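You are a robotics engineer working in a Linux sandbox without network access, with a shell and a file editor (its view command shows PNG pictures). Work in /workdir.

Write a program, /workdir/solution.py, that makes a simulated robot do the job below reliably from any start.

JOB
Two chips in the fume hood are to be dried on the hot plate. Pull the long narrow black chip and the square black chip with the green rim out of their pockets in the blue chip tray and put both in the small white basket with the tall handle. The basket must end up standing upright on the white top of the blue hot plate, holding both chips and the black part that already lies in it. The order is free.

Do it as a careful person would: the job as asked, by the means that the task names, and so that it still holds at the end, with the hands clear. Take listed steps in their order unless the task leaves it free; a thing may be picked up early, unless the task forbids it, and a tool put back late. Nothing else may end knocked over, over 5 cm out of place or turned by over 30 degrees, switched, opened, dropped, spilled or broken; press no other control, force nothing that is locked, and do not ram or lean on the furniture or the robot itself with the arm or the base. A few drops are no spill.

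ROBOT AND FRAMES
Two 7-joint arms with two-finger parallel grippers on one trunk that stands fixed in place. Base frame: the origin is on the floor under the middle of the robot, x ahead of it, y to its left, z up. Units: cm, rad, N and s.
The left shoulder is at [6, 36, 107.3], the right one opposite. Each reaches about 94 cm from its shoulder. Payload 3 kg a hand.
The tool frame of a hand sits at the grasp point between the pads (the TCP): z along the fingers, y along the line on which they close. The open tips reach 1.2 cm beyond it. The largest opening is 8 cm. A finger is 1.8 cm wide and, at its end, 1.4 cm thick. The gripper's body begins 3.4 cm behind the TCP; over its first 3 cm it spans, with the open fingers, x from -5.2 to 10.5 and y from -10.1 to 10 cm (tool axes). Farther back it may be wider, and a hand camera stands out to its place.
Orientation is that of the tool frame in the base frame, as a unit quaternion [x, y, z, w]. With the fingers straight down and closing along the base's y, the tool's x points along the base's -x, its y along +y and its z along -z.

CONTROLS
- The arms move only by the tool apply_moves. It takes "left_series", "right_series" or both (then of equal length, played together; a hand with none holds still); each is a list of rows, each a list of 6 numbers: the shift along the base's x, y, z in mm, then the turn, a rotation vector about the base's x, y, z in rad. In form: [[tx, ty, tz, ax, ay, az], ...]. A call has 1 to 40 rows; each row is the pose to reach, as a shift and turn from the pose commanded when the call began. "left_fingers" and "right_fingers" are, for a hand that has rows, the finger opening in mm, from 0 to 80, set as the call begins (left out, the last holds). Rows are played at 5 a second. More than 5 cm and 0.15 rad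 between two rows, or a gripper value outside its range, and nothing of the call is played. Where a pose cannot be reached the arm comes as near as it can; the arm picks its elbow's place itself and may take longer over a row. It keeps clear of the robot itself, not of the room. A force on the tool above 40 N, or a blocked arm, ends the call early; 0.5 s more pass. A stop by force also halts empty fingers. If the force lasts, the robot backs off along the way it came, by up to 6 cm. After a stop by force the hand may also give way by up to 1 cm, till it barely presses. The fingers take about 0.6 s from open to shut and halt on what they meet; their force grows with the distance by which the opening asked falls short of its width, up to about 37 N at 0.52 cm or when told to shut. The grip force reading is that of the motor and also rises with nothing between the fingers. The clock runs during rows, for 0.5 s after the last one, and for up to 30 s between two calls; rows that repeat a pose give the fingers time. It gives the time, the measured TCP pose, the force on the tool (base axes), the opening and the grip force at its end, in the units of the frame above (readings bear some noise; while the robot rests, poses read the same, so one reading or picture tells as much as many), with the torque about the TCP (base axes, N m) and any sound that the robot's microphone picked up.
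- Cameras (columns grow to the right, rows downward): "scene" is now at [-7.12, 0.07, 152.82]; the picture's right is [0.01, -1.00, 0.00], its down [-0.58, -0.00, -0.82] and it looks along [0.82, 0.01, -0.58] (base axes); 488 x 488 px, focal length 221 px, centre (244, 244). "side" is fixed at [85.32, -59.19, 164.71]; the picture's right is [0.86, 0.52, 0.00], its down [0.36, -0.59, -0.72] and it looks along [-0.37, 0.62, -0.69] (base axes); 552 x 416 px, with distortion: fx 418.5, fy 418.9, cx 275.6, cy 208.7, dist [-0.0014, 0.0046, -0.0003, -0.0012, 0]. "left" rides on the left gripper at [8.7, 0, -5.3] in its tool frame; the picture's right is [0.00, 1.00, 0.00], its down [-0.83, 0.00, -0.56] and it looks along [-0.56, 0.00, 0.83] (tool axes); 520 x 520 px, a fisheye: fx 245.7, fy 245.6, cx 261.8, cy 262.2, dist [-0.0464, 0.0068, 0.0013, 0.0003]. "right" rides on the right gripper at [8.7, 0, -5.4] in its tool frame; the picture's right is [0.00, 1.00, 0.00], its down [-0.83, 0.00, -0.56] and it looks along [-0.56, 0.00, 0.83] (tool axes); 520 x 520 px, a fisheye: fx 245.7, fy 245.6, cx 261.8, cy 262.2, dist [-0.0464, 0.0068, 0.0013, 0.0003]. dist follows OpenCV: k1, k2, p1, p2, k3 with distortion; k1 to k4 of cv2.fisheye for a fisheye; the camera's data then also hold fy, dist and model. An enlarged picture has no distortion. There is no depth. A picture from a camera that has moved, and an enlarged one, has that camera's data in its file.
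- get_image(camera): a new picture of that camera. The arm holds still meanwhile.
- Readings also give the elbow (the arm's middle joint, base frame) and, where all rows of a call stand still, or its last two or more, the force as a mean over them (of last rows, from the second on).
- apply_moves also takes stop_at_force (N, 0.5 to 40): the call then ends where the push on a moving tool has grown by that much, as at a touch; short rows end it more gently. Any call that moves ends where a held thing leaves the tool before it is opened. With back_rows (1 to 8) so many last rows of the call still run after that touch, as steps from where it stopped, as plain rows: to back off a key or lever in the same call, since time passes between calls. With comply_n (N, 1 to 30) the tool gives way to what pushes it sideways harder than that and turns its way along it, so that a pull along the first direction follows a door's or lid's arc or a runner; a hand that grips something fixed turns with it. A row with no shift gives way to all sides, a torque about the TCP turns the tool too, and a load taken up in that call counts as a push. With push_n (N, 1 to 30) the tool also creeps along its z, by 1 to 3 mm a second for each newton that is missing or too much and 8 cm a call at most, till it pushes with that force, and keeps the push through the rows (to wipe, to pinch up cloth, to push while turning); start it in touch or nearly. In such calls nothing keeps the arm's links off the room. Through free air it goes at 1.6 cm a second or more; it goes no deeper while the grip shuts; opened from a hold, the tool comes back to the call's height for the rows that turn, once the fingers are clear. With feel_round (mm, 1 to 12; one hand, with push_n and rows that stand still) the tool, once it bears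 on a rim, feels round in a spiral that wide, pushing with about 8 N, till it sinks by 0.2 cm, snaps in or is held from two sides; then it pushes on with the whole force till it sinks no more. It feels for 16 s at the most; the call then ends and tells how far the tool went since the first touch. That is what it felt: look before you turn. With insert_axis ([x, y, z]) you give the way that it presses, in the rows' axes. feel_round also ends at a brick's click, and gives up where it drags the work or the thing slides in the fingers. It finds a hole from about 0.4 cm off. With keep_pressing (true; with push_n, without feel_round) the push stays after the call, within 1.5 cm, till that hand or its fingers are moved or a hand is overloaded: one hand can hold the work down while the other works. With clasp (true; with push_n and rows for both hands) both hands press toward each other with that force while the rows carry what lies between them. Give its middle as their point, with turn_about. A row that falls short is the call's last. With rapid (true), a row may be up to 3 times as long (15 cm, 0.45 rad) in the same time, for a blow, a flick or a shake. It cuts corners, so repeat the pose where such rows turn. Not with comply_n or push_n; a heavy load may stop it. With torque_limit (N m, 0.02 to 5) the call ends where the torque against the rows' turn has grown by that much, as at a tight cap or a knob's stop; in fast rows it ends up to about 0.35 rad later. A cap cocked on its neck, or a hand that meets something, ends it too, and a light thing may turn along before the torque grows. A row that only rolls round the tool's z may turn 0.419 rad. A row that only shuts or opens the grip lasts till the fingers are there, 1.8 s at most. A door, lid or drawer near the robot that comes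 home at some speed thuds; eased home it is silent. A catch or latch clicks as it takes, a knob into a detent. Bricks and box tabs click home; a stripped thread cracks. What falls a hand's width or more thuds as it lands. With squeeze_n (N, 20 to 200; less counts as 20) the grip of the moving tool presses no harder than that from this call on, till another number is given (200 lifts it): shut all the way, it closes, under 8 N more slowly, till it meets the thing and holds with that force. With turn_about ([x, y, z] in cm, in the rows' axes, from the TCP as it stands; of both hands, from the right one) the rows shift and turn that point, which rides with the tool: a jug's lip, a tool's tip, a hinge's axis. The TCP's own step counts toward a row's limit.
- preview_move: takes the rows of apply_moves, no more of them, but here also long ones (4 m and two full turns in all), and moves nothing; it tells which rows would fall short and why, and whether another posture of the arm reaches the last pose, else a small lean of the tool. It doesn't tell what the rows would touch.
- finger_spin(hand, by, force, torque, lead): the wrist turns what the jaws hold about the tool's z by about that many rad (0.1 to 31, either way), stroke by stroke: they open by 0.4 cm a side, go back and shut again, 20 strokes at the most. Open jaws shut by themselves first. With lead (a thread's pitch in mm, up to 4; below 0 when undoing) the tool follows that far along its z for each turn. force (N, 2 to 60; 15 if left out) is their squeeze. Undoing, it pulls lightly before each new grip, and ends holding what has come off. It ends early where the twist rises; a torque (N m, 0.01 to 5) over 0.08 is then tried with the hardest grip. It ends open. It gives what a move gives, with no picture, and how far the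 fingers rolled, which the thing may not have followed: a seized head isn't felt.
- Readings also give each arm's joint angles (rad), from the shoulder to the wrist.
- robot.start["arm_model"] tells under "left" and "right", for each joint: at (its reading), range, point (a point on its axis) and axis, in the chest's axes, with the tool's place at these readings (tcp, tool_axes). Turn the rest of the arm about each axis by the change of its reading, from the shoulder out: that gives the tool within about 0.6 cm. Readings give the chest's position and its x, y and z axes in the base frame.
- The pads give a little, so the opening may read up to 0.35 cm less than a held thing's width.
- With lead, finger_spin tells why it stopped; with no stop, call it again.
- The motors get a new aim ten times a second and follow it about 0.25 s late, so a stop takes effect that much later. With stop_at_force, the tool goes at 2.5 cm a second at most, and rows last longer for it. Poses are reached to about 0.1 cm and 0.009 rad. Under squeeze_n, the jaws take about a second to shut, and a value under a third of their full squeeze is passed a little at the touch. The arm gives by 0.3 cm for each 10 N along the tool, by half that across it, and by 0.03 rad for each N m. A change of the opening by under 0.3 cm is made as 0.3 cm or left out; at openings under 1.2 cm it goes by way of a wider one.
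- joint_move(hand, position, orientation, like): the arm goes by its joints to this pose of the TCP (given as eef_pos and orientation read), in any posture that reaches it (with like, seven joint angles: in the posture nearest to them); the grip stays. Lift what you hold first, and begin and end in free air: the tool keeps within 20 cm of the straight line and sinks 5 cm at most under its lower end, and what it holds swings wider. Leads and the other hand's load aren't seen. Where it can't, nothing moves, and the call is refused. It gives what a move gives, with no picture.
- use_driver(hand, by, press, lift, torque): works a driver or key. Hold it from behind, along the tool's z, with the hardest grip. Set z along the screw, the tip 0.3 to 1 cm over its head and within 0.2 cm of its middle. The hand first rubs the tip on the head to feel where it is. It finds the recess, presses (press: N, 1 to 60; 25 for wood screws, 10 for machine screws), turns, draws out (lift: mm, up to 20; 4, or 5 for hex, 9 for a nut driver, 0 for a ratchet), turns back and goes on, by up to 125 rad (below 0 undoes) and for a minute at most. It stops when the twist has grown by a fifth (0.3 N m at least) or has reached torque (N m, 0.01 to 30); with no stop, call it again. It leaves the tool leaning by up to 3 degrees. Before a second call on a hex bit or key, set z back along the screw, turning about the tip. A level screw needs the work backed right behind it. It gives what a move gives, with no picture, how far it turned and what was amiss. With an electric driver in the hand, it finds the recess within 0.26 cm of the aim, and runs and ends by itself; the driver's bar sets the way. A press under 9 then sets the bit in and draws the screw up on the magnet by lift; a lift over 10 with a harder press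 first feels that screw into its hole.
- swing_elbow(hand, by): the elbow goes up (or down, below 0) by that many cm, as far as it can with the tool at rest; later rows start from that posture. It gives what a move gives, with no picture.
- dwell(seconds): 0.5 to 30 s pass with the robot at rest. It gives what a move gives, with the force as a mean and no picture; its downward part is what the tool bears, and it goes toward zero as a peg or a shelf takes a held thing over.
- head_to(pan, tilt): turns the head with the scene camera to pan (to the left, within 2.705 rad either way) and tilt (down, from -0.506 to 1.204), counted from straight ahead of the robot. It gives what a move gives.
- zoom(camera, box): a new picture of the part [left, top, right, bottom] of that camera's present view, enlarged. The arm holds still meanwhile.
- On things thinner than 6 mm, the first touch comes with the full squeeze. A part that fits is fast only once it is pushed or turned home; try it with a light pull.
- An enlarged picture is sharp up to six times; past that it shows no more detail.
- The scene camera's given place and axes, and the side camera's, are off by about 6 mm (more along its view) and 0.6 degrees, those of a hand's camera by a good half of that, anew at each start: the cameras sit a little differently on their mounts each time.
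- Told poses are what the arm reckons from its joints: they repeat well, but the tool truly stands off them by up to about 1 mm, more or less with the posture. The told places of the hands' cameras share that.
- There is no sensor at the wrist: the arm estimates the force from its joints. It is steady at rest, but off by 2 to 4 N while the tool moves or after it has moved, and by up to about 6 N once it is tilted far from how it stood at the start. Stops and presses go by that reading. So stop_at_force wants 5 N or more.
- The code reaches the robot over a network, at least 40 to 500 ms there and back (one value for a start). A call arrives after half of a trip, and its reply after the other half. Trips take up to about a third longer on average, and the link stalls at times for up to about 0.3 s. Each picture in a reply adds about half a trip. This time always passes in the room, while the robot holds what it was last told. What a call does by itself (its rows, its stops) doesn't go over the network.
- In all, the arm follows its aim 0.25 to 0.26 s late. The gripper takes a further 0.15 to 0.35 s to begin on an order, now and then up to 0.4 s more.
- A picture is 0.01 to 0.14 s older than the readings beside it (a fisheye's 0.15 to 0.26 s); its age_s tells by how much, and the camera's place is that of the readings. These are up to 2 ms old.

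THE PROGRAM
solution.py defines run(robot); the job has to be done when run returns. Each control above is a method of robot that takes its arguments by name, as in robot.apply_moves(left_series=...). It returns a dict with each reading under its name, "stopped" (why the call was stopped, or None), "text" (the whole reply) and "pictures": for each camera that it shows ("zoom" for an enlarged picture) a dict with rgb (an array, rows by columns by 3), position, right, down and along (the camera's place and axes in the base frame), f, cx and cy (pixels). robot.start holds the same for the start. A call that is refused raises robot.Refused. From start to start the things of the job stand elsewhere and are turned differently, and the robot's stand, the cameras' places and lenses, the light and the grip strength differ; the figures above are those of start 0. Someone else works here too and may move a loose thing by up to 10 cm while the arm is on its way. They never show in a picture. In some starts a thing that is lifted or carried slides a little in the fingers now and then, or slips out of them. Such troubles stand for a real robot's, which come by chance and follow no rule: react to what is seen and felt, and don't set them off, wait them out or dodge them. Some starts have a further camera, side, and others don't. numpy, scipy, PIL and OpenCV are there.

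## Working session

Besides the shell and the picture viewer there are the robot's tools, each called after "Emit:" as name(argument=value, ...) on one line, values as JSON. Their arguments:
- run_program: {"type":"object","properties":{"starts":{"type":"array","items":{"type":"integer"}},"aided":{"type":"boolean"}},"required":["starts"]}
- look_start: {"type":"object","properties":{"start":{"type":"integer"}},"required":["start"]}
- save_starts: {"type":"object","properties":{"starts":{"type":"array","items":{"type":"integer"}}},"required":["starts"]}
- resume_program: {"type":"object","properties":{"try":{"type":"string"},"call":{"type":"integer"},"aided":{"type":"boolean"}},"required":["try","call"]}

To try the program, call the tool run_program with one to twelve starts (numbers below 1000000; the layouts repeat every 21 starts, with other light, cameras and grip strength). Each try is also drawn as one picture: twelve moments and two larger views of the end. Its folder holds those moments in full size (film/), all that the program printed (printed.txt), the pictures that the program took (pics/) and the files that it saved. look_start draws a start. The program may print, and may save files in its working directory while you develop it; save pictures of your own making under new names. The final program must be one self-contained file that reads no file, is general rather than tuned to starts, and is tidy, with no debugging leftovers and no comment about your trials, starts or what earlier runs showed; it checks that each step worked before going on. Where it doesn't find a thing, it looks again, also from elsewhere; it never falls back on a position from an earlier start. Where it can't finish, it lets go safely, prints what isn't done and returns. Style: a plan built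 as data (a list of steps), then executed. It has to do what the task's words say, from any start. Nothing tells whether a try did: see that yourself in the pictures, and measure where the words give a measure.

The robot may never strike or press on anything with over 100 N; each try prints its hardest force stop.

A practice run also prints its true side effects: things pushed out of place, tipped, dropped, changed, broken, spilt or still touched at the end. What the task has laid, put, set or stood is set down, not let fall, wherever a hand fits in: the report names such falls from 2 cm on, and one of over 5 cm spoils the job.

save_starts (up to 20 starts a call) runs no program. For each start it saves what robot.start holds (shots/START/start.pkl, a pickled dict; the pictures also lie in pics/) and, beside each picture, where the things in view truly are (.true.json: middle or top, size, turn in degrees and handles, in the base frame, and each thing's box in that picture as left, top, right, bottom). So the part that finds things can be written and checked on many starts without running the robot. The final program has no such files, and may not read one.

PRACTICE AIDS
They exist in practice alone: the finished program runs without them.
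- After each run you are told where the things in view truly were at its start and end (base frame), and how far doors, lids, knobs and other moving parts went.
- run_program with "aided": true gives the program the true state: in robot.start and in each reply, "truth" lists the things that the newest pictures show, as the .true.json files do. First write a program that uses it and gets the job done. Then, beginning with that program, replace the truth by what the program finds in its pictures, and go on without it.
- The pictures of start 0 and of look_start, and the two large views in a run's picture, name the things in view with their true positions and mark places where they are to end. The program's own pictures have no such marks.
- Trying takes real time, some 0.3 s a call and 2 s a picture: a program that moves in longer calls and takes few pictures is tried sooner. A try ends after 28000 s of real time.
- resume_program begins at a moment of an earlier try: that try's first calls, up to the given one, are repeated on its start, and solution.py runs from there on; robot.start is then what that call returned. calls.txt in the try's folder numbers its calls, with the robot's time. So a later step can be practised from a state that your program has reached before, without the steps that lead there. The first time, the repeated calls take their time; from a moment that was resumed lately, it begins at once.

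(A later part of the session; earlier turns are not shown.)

View /workdir/runs/018_start44/film.png

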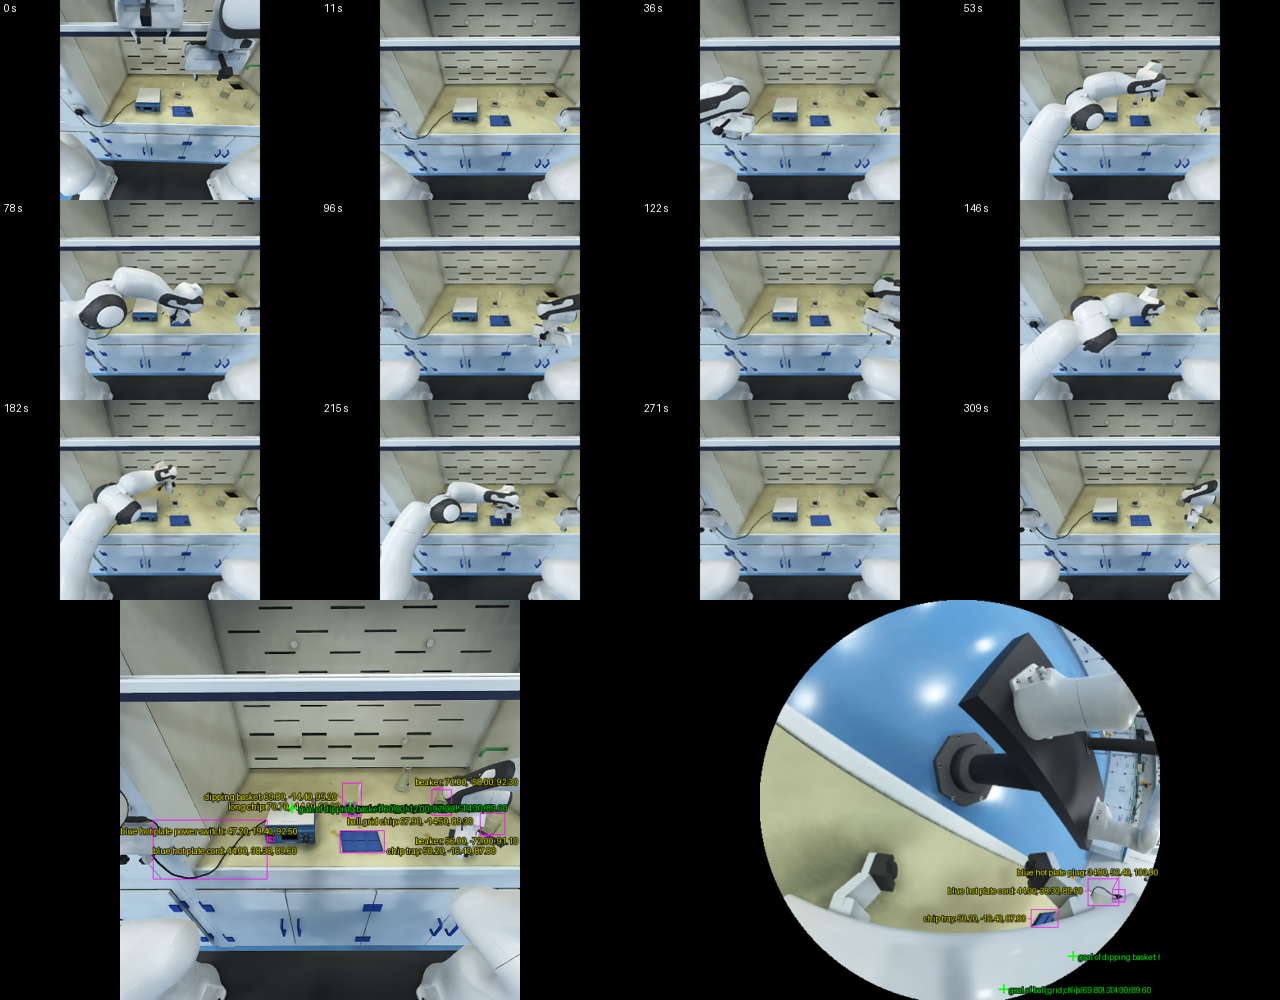

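```bash
cd /workdir && ls && wc -l src/*.py && cat src/a_head.py src/b_arm.py
```

```text
build.py
dev
feas.py
feas2.py
kin0.py
kin1.py
lib0.py
m2.py
meas.py
mkexp.py
opt.py
opt2.py
opt3.py
pics
runs
sheet.py
shots
solution.py
src
start0
tools.py
  100 src/a_head.py
  168 src/b_arm.py
  124 src/c_motion.py
  182 src/d_vision.py
   84 src/e_scene.py
  198 src/f_plan.py
  140 src/g_eyes.py
  245 src/h_job.py
 1241 total
"""Put the two chips into the dipping basket and stand the basket on the hot plate.

The basket is first stood where a hand can reach into it past its handle, then the
chips are laid in, and then it is carried onto the plate.  The head camera finds the
things, and a hand's camera measures each of them again just before it is touched.

Lengths are in cm and angles in degrees.  A thing's stand is (x, y, z, yaw), with z at
its underside; the basket's yaw points at its handle.  A hand's pose is (x, y, z,
heading, tilt): with tilt 0 the fingers point straight down and close across the
heading, and a tilt swings their tips towards the heading.
"""
import itertools
from dataclasses import dataclass, field, replace
from typing import Callable

import cv2
import numpy as np
from scipy import ndimage
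from scipy.spatial.transform import Rotation

HANDS = ("left", "right")
BASKET, SQUARE, LONG, PLATE, TRAY = "basket", "square chip", "long chip", "hot plate", "tray"

BENCH_Z = 87.5
PLATE_Z = 97.0
SASH_Z = 142.0
POCKET_Z = BENCH_Z + 0.4
RIB_Z = BENCH_Z + 0.7
RIM_HEIGHT = 3.95
TAB = np.array([3.25, 0.0, 14.3])      # where the basket's handle is gripped
TIP = 1.23                             # the finger tips lie this far beyond the TCP
PAD_CORNER = (0.87, 0.0, TIP)          # the lowest point of a tilted finger, in tool axes

UP = np.array([0.0, 0.0, 1.0])
FINGERS_DOWN = np.diag([-1.0, 1.0, -1.0])


class Setback(Exception):
    """A step went wrong in a way that calls for a new look and a new attempt."""


# ---------------------------------------------------------------- geometry

def turn(axis, angle):
    """Rotation matrices about unit axes (..., 3) by angles (...) in rad."""
    axis, angle = np.asarray(axis, float), np.asarray(angle, float)[..., None, None]
    cross = np.cross(np.eye(3), axis[..., None, :])
    return np.eye(3) + np.sin(angle) * cross + (1 - np.cos(angle)) * cross @ cross


def yawed(degrees):
    return turn(UP, np.radians(degrees))


def wrap(degrees, period=360.0):
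    return (degrees + period / 2) % period - period / 2


def apart(a, b):
    """The distance of two points or stands, seen from above."""
    return float(np.hypot(a[0] - b[0], a[1] - b[1]))


def placed(stands, points):
    """Points (m, 3) of a thing in the base frame, for stands (..., 4)."""
    stands = np.asarray(stands, float)
    return stands[..., None, :3] + np.asarray(points, float) @ yawed(-stands[..., 3])


def corners(low, high):
    return np.array(list(itertools.product(*zip(low, high))), float)


def tool_axes(pose):
    pose = np.asarray(pose, float)
    return yawed(pose[..., 3]) @ turn([0, -1, 0], np.radians(pose[..., 4])) @ FINGERS_DOWN


def make_pose(point, heading, tilt=0.0, tool_point=(0, 0, 0)):
    """The pose that brings tool_point (tool axes) to point."""
    pose = np.array([*point[:3], heading, tilt], float)
    pose[:3] -= tool_axes(pose) @ np.asarray(tool_point, float)
    return pose


def shifted(pose, up=0.0, back=0.0, ahead=0.0):
    """The pose raised, drawn back along the fingers, and moved along its heading."""
    heading, tilt = np.radians(pose[3:])
    ahead, up = ahead - back * np.sin(tilt), up + back * np.cos(tilt)
    return pose + np.array([ahead * np.cos(heading), ahead * np.sin(heading), up, 0, 0])


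def at_height(pose, z):
    return shifted(pose, up=z - pose[2])


def box_distance(points, low, high):
    """Signed distance of points (..., 3) from an axis-aligned box."""
    over = np.maximum(np.subtract(low, points), np.subtract(points, high))
    return np.linalg.norm(np.maximum(over, 0), axis=-1) + np.minimum(over.max(-1), 0)

# ---------------------------------------------------------------- the arm as a model

# Balls (x, y, z, radius) in tool axes that cover the hand, its cameras and the wrist.
HAND_BALLS = np.array(
    [(0, y, -5.2, 2.1) for y in np.linspace(-8.4, 8.4, 9)]
    + [(0, y, -8.6, 2.6) for y in np.linspace(-8.0, 8.0, 7)]
    + [(-3.9, 0, -5.5, 1.9), (-3.9, 0, -7.4, 1.9), (4.0, 0, -8.6, 1.2), (6.3, 0, -7.6, 1.2),
       (9.1, 0, -6.5, 2.2), (0, 6.5, -13, 2.6), (0, -6.5, -13, 2.6)]
    + [(0, 0, z, 4.6) for z in (-14, -18, -22, -25.5)]
    + [(0, y, z, 1.1) for y in (-3.2, 3.2) for z in (0.1, -2.0)])


class ArmModel:
    """Kinematics for many postures at once; follows rows as the controller does."""

    def __init__(self, hand, reading):
        model = reading["arm_model"][hand]
        chest = np.array(reading["chest position"], float)
        self.side = 1.0 if hand == "left" else -1.0
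        self.at, self.range = np.array(model["at"]), np.array(model["range"])
        self.points = np.array(model["point"]) + chest
        self.axes = np.array(model["axis"])
        self.axes /= np.linalg.norm(self.axes, axis=1, keepdims=True)
        self.tcp = np.array(model["tcp"]) + chest
        self.tool = Rotation.from_matrix(np.array(model["tool_axes"]).T).as_matrix()
        self.shoulder = self.points[0]

    def forward(self, joints):
        """Joint points and axes, TCP and tool axes for joints (n, 7)."""
        turns = turn(self.axes, joints - self.at)
        rotation, shift = np.tile(np.eye(3), (len(joints), 1, 1)), np.zeros((len(joints), 3))
        points, axes = [], []
        for i, (point, axis) in enumerate(zip(self.points, self.axes)):
            points.append(rotation @ point + shift)
            axes.append(rotation @ axis)
            rotation = rotation @ turns[:, i]
            shift = points[-1] - rotation @ point
        return np.stack(points, 1), np.stack(axes, 1), rotation @ self.tcp + shift, rotation @ self.tool

    def solve(self, joints, poses, rounds=2):
        """Least-motion steps towards poses; gives the joints and the miss (cm)."""
        wanted = tool_axes(poses)
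        for _ in range(rounds):
            points, axes, tcp, tool = self.forward(joints)
            twist = np.cross(tool, wanted, axis=1).sum(2) / 2
            error = np.hstack([(poses[:, :3] - tcp) / 100, twist])
            jacobian = np.concatenate([np.cross(axes, tcp[:, None] - points) / 100, axes], 2)
            square = jacobian.transpose(0, 2, 1) @ jacobian + 2e-5 * np.eye(6)
            step = (jacobian @ np.linalg.solve(square, error[..., None]))[..., 0]
            joints = joints + step * (0.35 / np.maximum(np.abs(step).max(1, keepdims=True), 0.35))
        return joints, 100 * np.linalg.norm(error, axis=1)

    def balls(self, joints):
        """Centres (n, m, 3) and radii (m) of balls that cover the arm and the hand."""
        points, axes, tcp, tool = self.forward(joints)
        elbow, wrist = points[:, 3], points[:, 4]
        forearm, bulge = -self.side * axes[:, 4], -self.side * axes[:, 5]
        arm = [(points[:, 2], 6.5), (elbow + 5 * axes[:, 3], 6.5), (elbow - 5 * axes[:, 3], 6.5)]
        arm += [(wrist - back * forearm, 6.0) for back in range(0, 33, 4)]
        arm += [(wrist - back * forearm + out * bulge, 5.2) for back, out in ((0, 7.5), (6, 7), (12, 5), (18, 3))]
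        hand = tcp[:, None] + HAND_BALLS[:, :3] @ tool.transpose(0, 2, 1)
        centres = np.concatenate([np.stack([c for c, _ in arm], 1), hand], 1)
        return centres, np.concatenate([[r for _, r in arm], HAND_BALLS[:, 3]])

    def margin(self, joints, obstacles):
        """The room that postures leave to obstacles and joint limits: 1 is ample, 0 too little."""
        centres, radii = self.balls(joints)
        to_limits = np.minimum(joints - self.range[:, 0], self.range[:, 1] - joints).min(1)
        ease = (np.minimum(to_limits, joints[:, 3] - 0.6) - 0.08) / 0.25
        return np.min([np.minimum(ease, 1)] + [box.clearance(centres, radii) for box in obstacles], 0)

    def guesses(self, poses):
        """Rough postures (n, 6, 7) for poses (n, 5), with the elbow swung in and out."""
        bearing = -self.side * np.arctan2(poses[:, 1] - self.shoulder[1], poses[:, 0] - self.shoulder[0])
        roll = bearing + self.side * np.radians(wrap(poses[:, 3]))
        swing = np.linspace(-0.7, 1.3, 6)
        columns = (bearing[:, None] - 0.8 * swing, 0.3 + 0.3 * np.abs(swing), swing, 1.8, -0.4 * swing, 0.9,
                   roll[:, None])
        return np.stack(np.broadcast_arrays(*columns), -1)

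    def follow(self, joints, paths, obstacles):
        """The margins of paths (n, k, 5) driven from joints; obstacles[i] holds for leg i."""
        joints, margin = np.array(joints, float), np.ones(len(paths))
        for leg, boxes in enumerate(obstacles):
            start, way = paths[:, leg], paths[:, leg + 1] - paths[:, leg]
            counts = np.maximum(np.abs(way[:, :3]).max(1) / 3, np.abs(way[:, 3:]).max(1) / 10).astype(int) + 1
            for i in range(1, counts.max() + 1):
                on = np.flatnonzero((margin > 0) & (counts >= i))
                if len(on):
                    joints[on], miss = self.solve(joints[on], start[on] + way[on] * i / counts[on, None])
                    room = np.where(miss < 1.5, self.margin(joints[on], boxes), -1)
                    margin[on] = np.minimum(margin[on], room)
        return margin

    def enter(self, paths, obstacles):
        """For each path, the best posture to begin it in, and its margin from there."""
        firsts, which = np.unique(paths[:, 0], axis=0, return_inverse=True)
        guesses = self.guesses(firsts)
        count = guesses.shape[1]
        joints, miss = self.solve(guesses.reshape(-1, 7), np.repeat(firsts, count, 0), 12)
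        margin = np.where(miss < 0.1, self.margin(joints, obstacles[0]), -1).reshape(-1, count)[which.ravel()]
        joints = joints.reshape(-1, count, 7)[which.ravel()]
        path, guess = np.nonzero(margin > 0)
        if len(path):
            driven = self.follow(joints[path, guess], paths[path], obstacles)
            margin[path, guess] = np.minimum(margin[path, guess], driven)
        best = (margin - 0.02 * np.abs(np.arange(count) - 2)).argmax(1)
        return joints[np.arange(len(paths)), best], margin[np.arange(len(paths)), best]

    def passage(self, start, goal, obstacles):
        """A way by the joints, as postures at short intervals, or None if none is free.
        Two postures on the way are varied at random, and the best are kept."""
        random = np.random.default_rng(0)
        way, part = np.linspace(start, goal, 4), np.linspace(0, 1, 10)[1:, None]
        allowance = (0.1 - min(self.margin(start[None], obstacles)[0], 0)) * np.array([1, 0.9, 0.7, 0.4, 0.2])
        for spread in (0.0, 0.5, 0.5, 0.3, 0.3, 0.2, 0.1):
            ways = np.repeat(way[None], 120 if spread else 1, 0)
            ways[1:, 1:3] += spread * random.random((len(ways) - 1, 1, 1)) * random.normal(size=ways[1:, 1:3].shape)
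            postures = ways[:, :-1, None] + part * np.diff(ways, axis=1)[:, :, None]
            margins = self.margin(postures.reshape(-1, 7), obstacles).reshape(len(ways), -1)
            margins[:, :len(allowance)] += allowance
            worst, length = margins.min(1), np.linalg.norm(np.diff(ways, axis=1), axis=2).sum(1)
            best = (worst + 2 * np.minimum(worst - 0.1, 0) + margins.mean(1) - 0.3 * length).argmax()
            way = ways[best]
            if worst[best] > 0.9:
                break
        if worst[best] <= 0:
            return None
        return [q for a, b in zip(way, way[1:]) for q in np.linspace(a, b, int(np.abs(b - a).max() / 0.8) + 2)[1:]]


class Obstacle:
    """Something to be missed by least cm, and better by ample cm."""
    least, ample = 0.0, 2.0

    def distance(self, points):
        raise NotImplementedError

    def clearance(self, centres, radii):
        return ((self.distance(centres) - radii).min(1) - self.least) / (self.ample - self.least)


@dataclass
class Box(Obstacle):
    low: tuple
    high: tuple
    least: float = 1.0
    ample: float = 4.0
    stand: tuple = (0.0, 0.0, 0.0, 0.0)

    def distance(self, points):
        return box_distance((points - self.stand[:3]) @ yawed(self.stand[3]), self.low, self.high)


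class Clutter(Obstacle):
    """Things as tall as glassware on the marked cells of a grid on the bench."""

    def __init__(self, marked, origin, step):
        self.origin, self.step, self.top = np.array(origin[:2]), step, BENCH_Z + 14
        self.gaps = ndimage.distance_transform_edt(~marked) * step if marked.any() else np.full(marked.shape, 99.0)

    def distance(self, points):
        cells = (points[..., :2] - self.origin) / self.step
        nearest = np.clip(np.round(cells), 0, np.array(self.gaps.shape) - 1).astype(int)
        beyond = np.linalg.norm(cells - nearest, axis=-1) * self.step
        level = np.hypot(self.gaps[nearest[..., 0], nearest[..., 1]], beyond)
        return np.hypot(level, np.maximum(points[..., 2] - self.top, 0))
```

```bash
cd /workdir && cat src/c_motion.py src/d_vision.py src/e_scene.py
```

```text
# ---------------------------------------------------------------- moving an arm

class Link:
    """The robot, with its newest readings."""

    def __init__(self, robot):
        self.robot, self.reading = robot, dict(robot.start)

    def call(self, control, **arguments):
        try:
            reply = getattr(self.robot, control)(**arguments)
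        except self.robot.Refused as refusal:
            raise Setback(f"{control} was refused: {refusal}") from refusal
        self.reading.update(reply)
        return reply


class Arm:
    """One arm.  Each move is reckoned from the measured pose, so no error adds up."""

    def __init__(self, link, hand):
        self.link, self.hand = link, hand
        self.model = ArmModel(hand, link.reading)
        self.heading = 0.0
        self.give = 0.0     # how far the commanded pose lies below a hand that bears down
        self.rest_pose = np.array([22, 42 * self.model.side, 114, 0, 0])
        self.rest_joints = self.model.solve(np.array([[0, -1, 0, 2.7, 0, 1.8, 0.0]]), self.rest_pose[None], 20)[0][0]

    def read(self, name):
        return np.array(self.link.reading[f"{self.hand}_{name}"], float)

    @property
    def axes(self):
        return Rotation.from_quat(self.read("orientation")).as_matrix()

    @property
    def pose(self):
        _, across, along = self.axes.T
        heading = self.heading + wrap(np.degrees(np.arctan2(-across[0], across[1])) - self.heading)
        tilt = np.degrees(np.arctan2(along @ yawed(heading)[:, 0], -along[2]))
        return np.array([*self.read("eef_pos"), heading, tilt])

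    @property
    def opening(self):
        return float(self.read("gripper_width"))

    def play(self, rows, opening=None, **options):
        """Plays rows; gives why they were stopped, or None."""
        options[f"{self.hand}_series"] = np.asarray(rows, float).tolist()
        if opening is not None:
            options[f"{self.hand}_fingers"] = 10.0 * opening
        stopped = self.link.call("apply_moves", **options)["stopped"]
        if stopped:
            self.give = 0.0
        return stopped

    def glide(self, goal, stride, **options):
        """Goes straight towards a pose; gives why it was stopped, or None."""
        start = shifted(self.pose, up=-self.give)
        way = goal - start
        count = int(max(np.linalg.norm(way[:3]) / stride, np.abs(way[3:]).sum() / min(2.5 * stride + 1, 7))) + 1
        poses = np.linspace(start, goal, count + 1)[1:]
        for part in np.array_split(poses, max(count // 39, int(np.abs(way[3:]).sum() // 120)) + 1):
            turns = Rotation.from_matrix(tool_axes(part) @ self.axes.T).as_rotvec()
            rows = np.hstack([10 * (part[:, :3] - self.read("eef_pos") + self.give * UP), turns])
            self.give = 0.0
            stopped = self.play([*rows, rows[-1]], **options)
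            self.heading = part[-1, 3]
            if stopped:
                return stopped
        return None

    def move(self, goal, stride=2.5, **options):
        stopped = self.glide(goal, stride, **options)
        miss = self.pose - goal
        if stopped or np.linalg.norm(miss[:3]) > 0.8 or np.abs(miss[3:]).max() > 4:
            raise Setback(f"the {self.hand} hand did not get through: {stopped or 'it fell short'}")

    def touch_down(self, depth, press):
        """Sinks in small steps, by depth at most, till the hand lags behind its aim.
        It then bears down by press cm of the arm's give.  Tells whether it touched."""
        start, sunk = self.pose[2], 0.0
        while sunk < depth - 0.01:
            step = min(0.2, depth - sunk)
            stopped = self.play([[0, 0, -10 * step * part, 0, 0, 0] for part in (0.5, 1, 1)])
            if stopped:
                return True
            sunk += step
            lag = sunk - (start - self.pose[2])
            if lag > 0.11:
                self.give = max(press, 0)
                self.play(np.outer([0.5, 1, 1], [0, 0, 10 * (lag - press), 0, 0, 0]))
                return True
        return False

    def set_fingers(self, opening, **options):
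        self.play(np.zeros((6 if opening == 0 else 3, 6)), opening, **options)

    def travel(self, joints, pose, obstacles):
        """Goes by the joints, round the obstacles, to a pose in the given posture."""
        way = self.model.passage(self.read("joint angles"), joints, obstacles)
        if way is None:
            raise Setback(f"the {self.hand} arm finds no free way")
        _, _, positions, axes = self.model.forward(np.array(way))
        positions[-1], axes[-1] = pose[:3], tool_axes(pose)
        for posture, position, orientation in zip(way, positions, Rotation.from_matrix(axes).as_quat()):
            stopped = self.link.call("joint_move", hand=self.hand, position=position.tolist(),
                                     orientation=orientation.tolist(), like=posture.tolist())["stopped"]
            if stopped:
                raise Setback(f"the {self.hand} arm was stopped on its way: {stopped}")
        self.heading = pose[3]

    @property
    def resting(self):
        return np.linalg.norm(self.pose[:3] - self.rest_pose[:3]) < 1.5

    def back_out(self):
        """Draws the hand straight back out of the hood and on to its rest."""
        pose = self.pose
        pose[:2] = self.rest_pose[0] + 2, pose[1] + 0.3 * (self.rest_pose[1] - pose[1])
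        self.glide(pose, 3)
        self.glide(self.rest_pose, 3.5)


# ---------------------------------------------------------------- pictures

def ramp(values, zero, one):
    return np.clip((values - zero) / (one - zero), 0, 1)


def blur(image, sigma):
    return cv2.GaussianBlur(image, (0, 0), sigma)


def grid(low, high, step, z):
    """Points (rows along x, columns along y, 3) of a level rectangle."""
    x, y = np.meshgrid(np.arange(low[0], high[0], step), np.arange(low[1], high[1], step), indexing="ij")
    return np.stack([x, y, np.full_like(x, z)], -1)


class View:
    """A picture that is read at points in space, in colours relative to the bench's."""

    def __init__(self, picture, shift=(0, 0, 0), twist=(0, 0, 0)):
        self.picture = picture
        self.position = np.array(picture["position"], float) + shift
        self.axes = Rotation.from_rotvec(twist).apply([picture["right"], picture["down"], picture["along"]])
        self.rgb = np.array(picture["rgb"], np.float32)
        if picture.get("model") == "fisheye":
            rows, columns = np.indices(self.rgb.shape[:2])
            self.rgb[np.hypot(columns - picture["cx"], rows - picture["cy"]) > 0.47 * len(rows)] = np.nan
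        self.features = {}

    def project(self, points):
        camera = self.picture
        local = (np.asarray(points, float) - self.position) @ self.axes.T
        depth = np.maximum(local[..., 2], 1e-3)
        if camera.get("model") == "fisheye":
            radius = np.maximum(np.hypot(local[..., 0], local[..., 1]), 1e-6)
            angle = np.arctan2(radius, depth)
            scale = angle * np.polyval([*camera["dist"][::-1], 1], angle ** 2) / radius
        else:
            scale = 1 / depth
        focal = np.array([camera["f"], camera.get("fy", camera["f"])])
        return local[..., :2] * scale[..., None] * focal + [camera["cx"], camera["cy"]]

    def sample(self, image, points):
        """The image's values at points (n, m, 3); NaN where it shows nothing of them."""
        pixels = np.clip(self.project(points), -9, 9999).astype(np.float32)
        return cv2.remap(image, pixels, None, cv2.INTER_LINEAR, borderValue=(np.nan,) * 4)

    def read(self, feature, points):
        return self.sample(self.features[feature], points)

    def hide(self, points, border=2):
        """Blanks the convex thing with these corners."""
        hull = cv2.convexHull(np.clip(self.project(points), -9999, 9999).astype(np.int32))
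        mask = cv2.fillConvexPoly(np.zeros(self.rgb.shape[:2], np.uint8), hull, 1)
        mask = cv2.polylines(mask, [hull], True, 1, 2 * border + 1) > 0
        for image in (self.rgb, *self.features.values()):
            image[mask] = np.nan

    def bench_colour(self, low, high):
        """The colour of the yellowest bright share of what shows in this part of the bench."""
        colours = self.sample(self.rgb, grid(low, high, 0.5, BENCH_Z)).reshape(-1, 3)
        colours = colours[np.nan_to_num(colours[:, 1]) > 70]
        if len(colours) < 200:
            raise Setback("the picture shows too little of the bench")
        tint = colours[:, 2] / (colours[:, 0] + colours[:, 1])
        return np.median(colours[tint < np.percentile(tint, 20) * 1.12], 0)

    def balance(self, bench_colour):
        """Works out the features by which things are told from the bench."""
        red, green, blue = np.moveaxis(np.log((self.rgb + 8) / (bench_colour + 8)), 2, 0)
        bluish = blur(blue - (red + green) / 2, 0.7)
        self.features = {
            "bluish": bluish,
            "edgy": np.sqrt(blur((blur(red, 0.8) - blur(red, 2.0)) ** 2, 2.0)),
            "blue": ramp(bluish, 0.45, 0.8),
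            "light": ramp(blue, -0.3, 0.6),
            "dark": ramp(np.maximum(red, blue), -0.4, -1.0),
            "green": ramp(blur(green - np.maximum(red, blue), 0.7), 0.0, 0.25),
            "white": ramp(bluish, 0.08, 0.17) * ramp(bluish, 0.7, 0.5) * ramp(red, -0.7, -0.4),
        }
        return self


# ---------------------------------------------------------------- finding things

def outline(length, width, z):
    """Points round a level rectangle."""
    spacing = (length + width) / 24
    xs = np.linspace(-length / 2, length / 2, round(length / spacing) + 1)
    ys = np.linspace(-width / 2, width / 2, round(width / spacing) + 1)
    return np.array([(x, y, z) for x in xs for y in ys if x in (xs[0], xs[-1]) or y in (ys[0], ys[-1])])


def outlines(length, width, z, offsets):
    return np.concatenate([outline(length + 2 * offset, width + 2 * offset, z) for offset in offsets])


@dataclass
class Shape:
    """How a thing looks: each part adds the weighted mean of a feature at its points."""
    parts: list
    period: float
    step: float
    certain: float

    def score(self, view, stands):
        total = np.zeros(len(stands))
        for feature, weight, points in self.parts:
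            values = view.read(feature, placed(stands, points))
            seen = np.isfinite(values)
            total += weight * np.nansum(values, 1) / np.maximum(seen.sum(1), 1)
            total -= np.maximum(0.7 - seen.mean(1), 0) * 3
        return total

    def refine(self, view, stand):
        moves = np.array(list(itertools.product((-1, 0, 1), (-1, 0, 1), (0,), (-1, 0, 1))))
        for size in (1, 1, 1, 0.5, 0.5, 0.25, 0.25, 0.12):
            stands = stand + moves * size * [self.step, self.step, 0, 3]
            scores = self.score(view, stands)
            stand = stands[scores.argmax()]
        return scores.max(), stand

    def search(self, view, low, high, z, count=3):
        """The best (score, stand) on the level z within a rectangle, best first."""
        reach = max(np.linalg.norm(points[:, :2], axis=1).max() for _, _, points in self.parts)
        pad = int(reach / self.step) + 1
        floor = grid(np.subtract(low[:2], pad * self.step), np.add(high[:2], pad * self.step), self.step, z)
        yaws = np.arange(0, self.period, 7.5)
        maps = np.zeros((len(yaws), *floor.shape[:2]), np.float32)
        for feature, level in {(feature, points[0, 2]) for feature, _, points in self.parts}:
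            plane = view.read(feature, floor + level * UP)
            plane = blur(np.nan_to_num(plane), 0.8)
            for total, yaw in zip(maps, yaws):
                kernel = np.zeros((2 * pad + 1, 2 * pad + 1), np.float32)
                for _, weight, points in (p for p in self.parts if (p[0], p[2][0, 2]) == (feature, level)):
                    cells = np.round(points @ yawed(-yaw) / self.step).astype(int) + pad
                    np.add.at(kernel, (cells[:, 0], cells[:, 1]), weight / len(points))
                total += cv2.filter2D(plane, -1, kernel)
        floor, maps = floor[pad:-pad, pad:-pad], maps[:, pad:-pad, pad:-pad]
        best, found = maps.max(0), []
        for _ in range(count):
            i, j = np.unravel_index(best.argmax(), best.shape)
            found.append(self.refine(view, np.array([*floor[i, j], yaws[maps[:, i, j].argmax()]])))
            best[np.linalg.norm(floor - floor[i, j], axis=2) < reach] = -9
        return sorted(found, key=lambda entry: -entry[0])


SHAPES = {
    PLATE: Shape([("white", 1, outlines(17.6, 17.6, 0, (-0.5, -1.2, -2.5))),
                  ("white", -1, outlines(17.6, 17.6, 0, (0.5, 1.2, 2.0)))], 90, 0.4, 0.45),
    BASKET: Shape([("light", 1, outline(6.6, 6.6, 3.8)),
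                   ("light", -1, outlines(6.6, 6.6, 3.8, (-0.45, 0.45))),
                   ("white", 0.2, outline(6.6, 6.6, 3.8)),
                   ("dark", 0.2, outlines(2.4, 2.4, 2.0, (0, -0.6)))], 90, 0.2, 0.45),
    TRAY: Shape([("blue", 1, outlines(11, 16, 0.5, (-0.4, -1.2, -3.0))),
                 ("blue", -1, outlines(11, 16, 0.5, (0.5, 1.2)))], 180, 0.4, 0.45),
    SQUARE: Shape([("dark", 1, outlines(3.5, 3.5, 0.25, (-0.15, -0.4, -0.9))),
                   ("dark", -1, outlines(3.5, 3.5, 0.25, (0.15, 0.4))),
                   ("dark", -0.6, outline(5.5, 5.5, 0.25)),
                   ("green", 0.5, outline(3.2, 3.2, 0.25))], 90, 0.15, 0.75),
    LONG: Shape([("dark", 1, outlines(3.7, 1.4, 0.6, (-0.1, -0.3, -0.5))),
                 ("dark", -0.7, outlines(3.7, 1.4, 0.6, (0.2, 0.45, 0.7))),
                 ("dark", -0.7, outline(6.0, 4.0, 0.6)),
                 ("dark", -0.4, corners((-2.4, -0.3, 0.6), (2.4, 0.3, 0.6)))], 180, 0.15, 0.5),
}


def handle_side(view, stand):
    """The basket's stand with its yaw at the side over which the handle shows."""
    stands = stand + np.outer([0, 90, 180, 270], [0, 0, 0, 1])
    stick = placed(stands, [(TAB[0], 0, z) for z in np.arange(5.0, 15.1, 0.5)])
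    across = np.cross(stick - view.position, UP)
    across *= np.where(stick[..., 2:] - stand[2] > 12.2, 1.7, 0.8) / np.linalg.norm(across, axis=2, keepdims=True)
    contrast = 0
    for feature, weight in (("bluish", 2), ("light", 1)):
        middle, left, right = (view.read(feature, stick + side * across) for side in (0, 1, -1))
        ridge = np.maximum(np.minimum(middle - left, middle - right), np.minimum(left - middle, right - middle) / 2)
        contrast = contrast + weight * np.nan_to_num(np.clip(ridge, 0, 0.2)).mean(1)
    stands[:, 3] = wrap(stands[:, 3])
    return stands[contrast.argmax()]


# ---------------------------------------------------------------- what stands where

BODIES = {      # boxes (low, high) round each thing's stand
    BASKET: [((-3.5, -3.5, 0), (3.5, 3.5, RIM_HEIGHT)), ((2.8, -1.2, 0), (3.7, 1.2, 15.5))],
    PLATE: [((-14, -10, BENCH_Z - PLATE_Z), (10, 10, 0))],
    TRAY: [((-5.5, -8, 0), (5.5, 8, 0.7))],
    SQUARE: [((-1.75, -1.75, 0), (1.75, 1.75, 0.4))],
    LONG: [((-1.85, -0.7, 0), (1.85, 0.7, 1.0))],
}


@dataclass
class Scene:
    """The bench's corners, the things that were found, and whatever else stands there."""
    near: np.ndarray
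    far: np.ndarray
    stands: dict = field(default_factory=dict)
    clutter: Clutter = None

    @property
    def loose_chips(self):
        return [name for name in (SQUARE, LONG) if name in self.stands]

    def with_stand(self, name, stand):
        return replace(self, stands={**self.stands, name: np.asarray(stand, float)})

    def boxes(self, names, least=0.3, ample=2.5):
        return [Box(*box, least, ample, self.stands[name])
                for name in names if name in self.stands for box in BODIES[name]]

    def covers(self, name, point, grow=0.0):
        """Whether the point lies above or below the thing."""
        return any(box.distance(np.array([*point[:2], box.stand[2]])) <= grow for box in self.boxes([name]))

    def standing(self):
        """The tall things on the bench, but for the basket."""
        return self.boxes([PLATE]) + [self.clutter]

    def lying(self):
        return self.boxes([TRAY, SQUARE, LONG], 0, 0.6)

    def room(self, side):
        """The hood with what stands in it, the robot's trunk and its other, resting arm."""
        front, right, left, big = self.near[0], self.near[1], self.far[1], 500
        other = sorted((-26 * side, -big * side))
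        return self.standing() + [
            Box((front - 4.5, -big, SASH_Z), (front + 6.5, big, big)),
            Box((front - 6, -big, 0), (big, big, BENCH_Z), -0.3, 0.1),
            Box((front - 7, left, 0), (big, big, big), 0, 2),
            Box((front - 7, -big, 0), (big, right, big), 0, 2),
            Box((-22, -11, 0), (2, 11, 165), 0, 2),
            Box((-40, other[0], 0), (30, other[1], 150), 0, 2)]


def hide_thing(view, name, stand, grow=0.0, border=1):
    for low, high in BODIES[name]:
        view.hide(placed(stand, corners(np.subtract(low, grow), np.add(high, grow))), border)


def bench_corners(view):
    """The near right and far left corners of the largest even, bench-coloured stretch."""
    floor = grid((20, -110), (135, 90), 0.5, BENCH_Z)
    bluish = blur(np.nan_to_num(view.read("bluish", floor), nan=1), 1.0)
    plain = ndimage.binary_opening((bluish < 0.14) & (np.hypot(*np.gradient(bluish)) < 0.012), iterations=2)
    labels, count = ndimage.label(plain)
    if count == 0:
        raise Setback("the bench is not to be seen")
    points = floor[labels == np.bincount(labels[plain]).argmax()][:, :2]
    return np.percentile(points, 0.3, axis=0) - 1.5, np.percentile(points, 99.7, axis=0) + 1.5


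def find_clutter(view, scene):
    """All else on the bench that shows edges and is no stain."""
    for name, stand in scene.stands.items():
        hide_thing(view, name, stand, 0.5, 5)
    step = 0.4
    floor = grid(scene.near + 5, scene.far - 6, step, BENCH_Z)
    stains = ndimage.binary_dilation(view.read("bluish", floor) < -0.07, iterations=2)
    edges = ndimage.binary_opening((view.read("edgy", floor) > 0.016) & ~stains, iterations=3)
    labels, count = ndimage.label(ndimage.binary_closing(edges, np.ones((3, 3)), 3))
    large = (np.bincount(labels.ravel()) * step ** 2 > 25) & (np.arange(count + 1) > 0)
    return Clutter(ndimage.binary_opening(large[labels], iterations=5), floor[0, 0], step)
```

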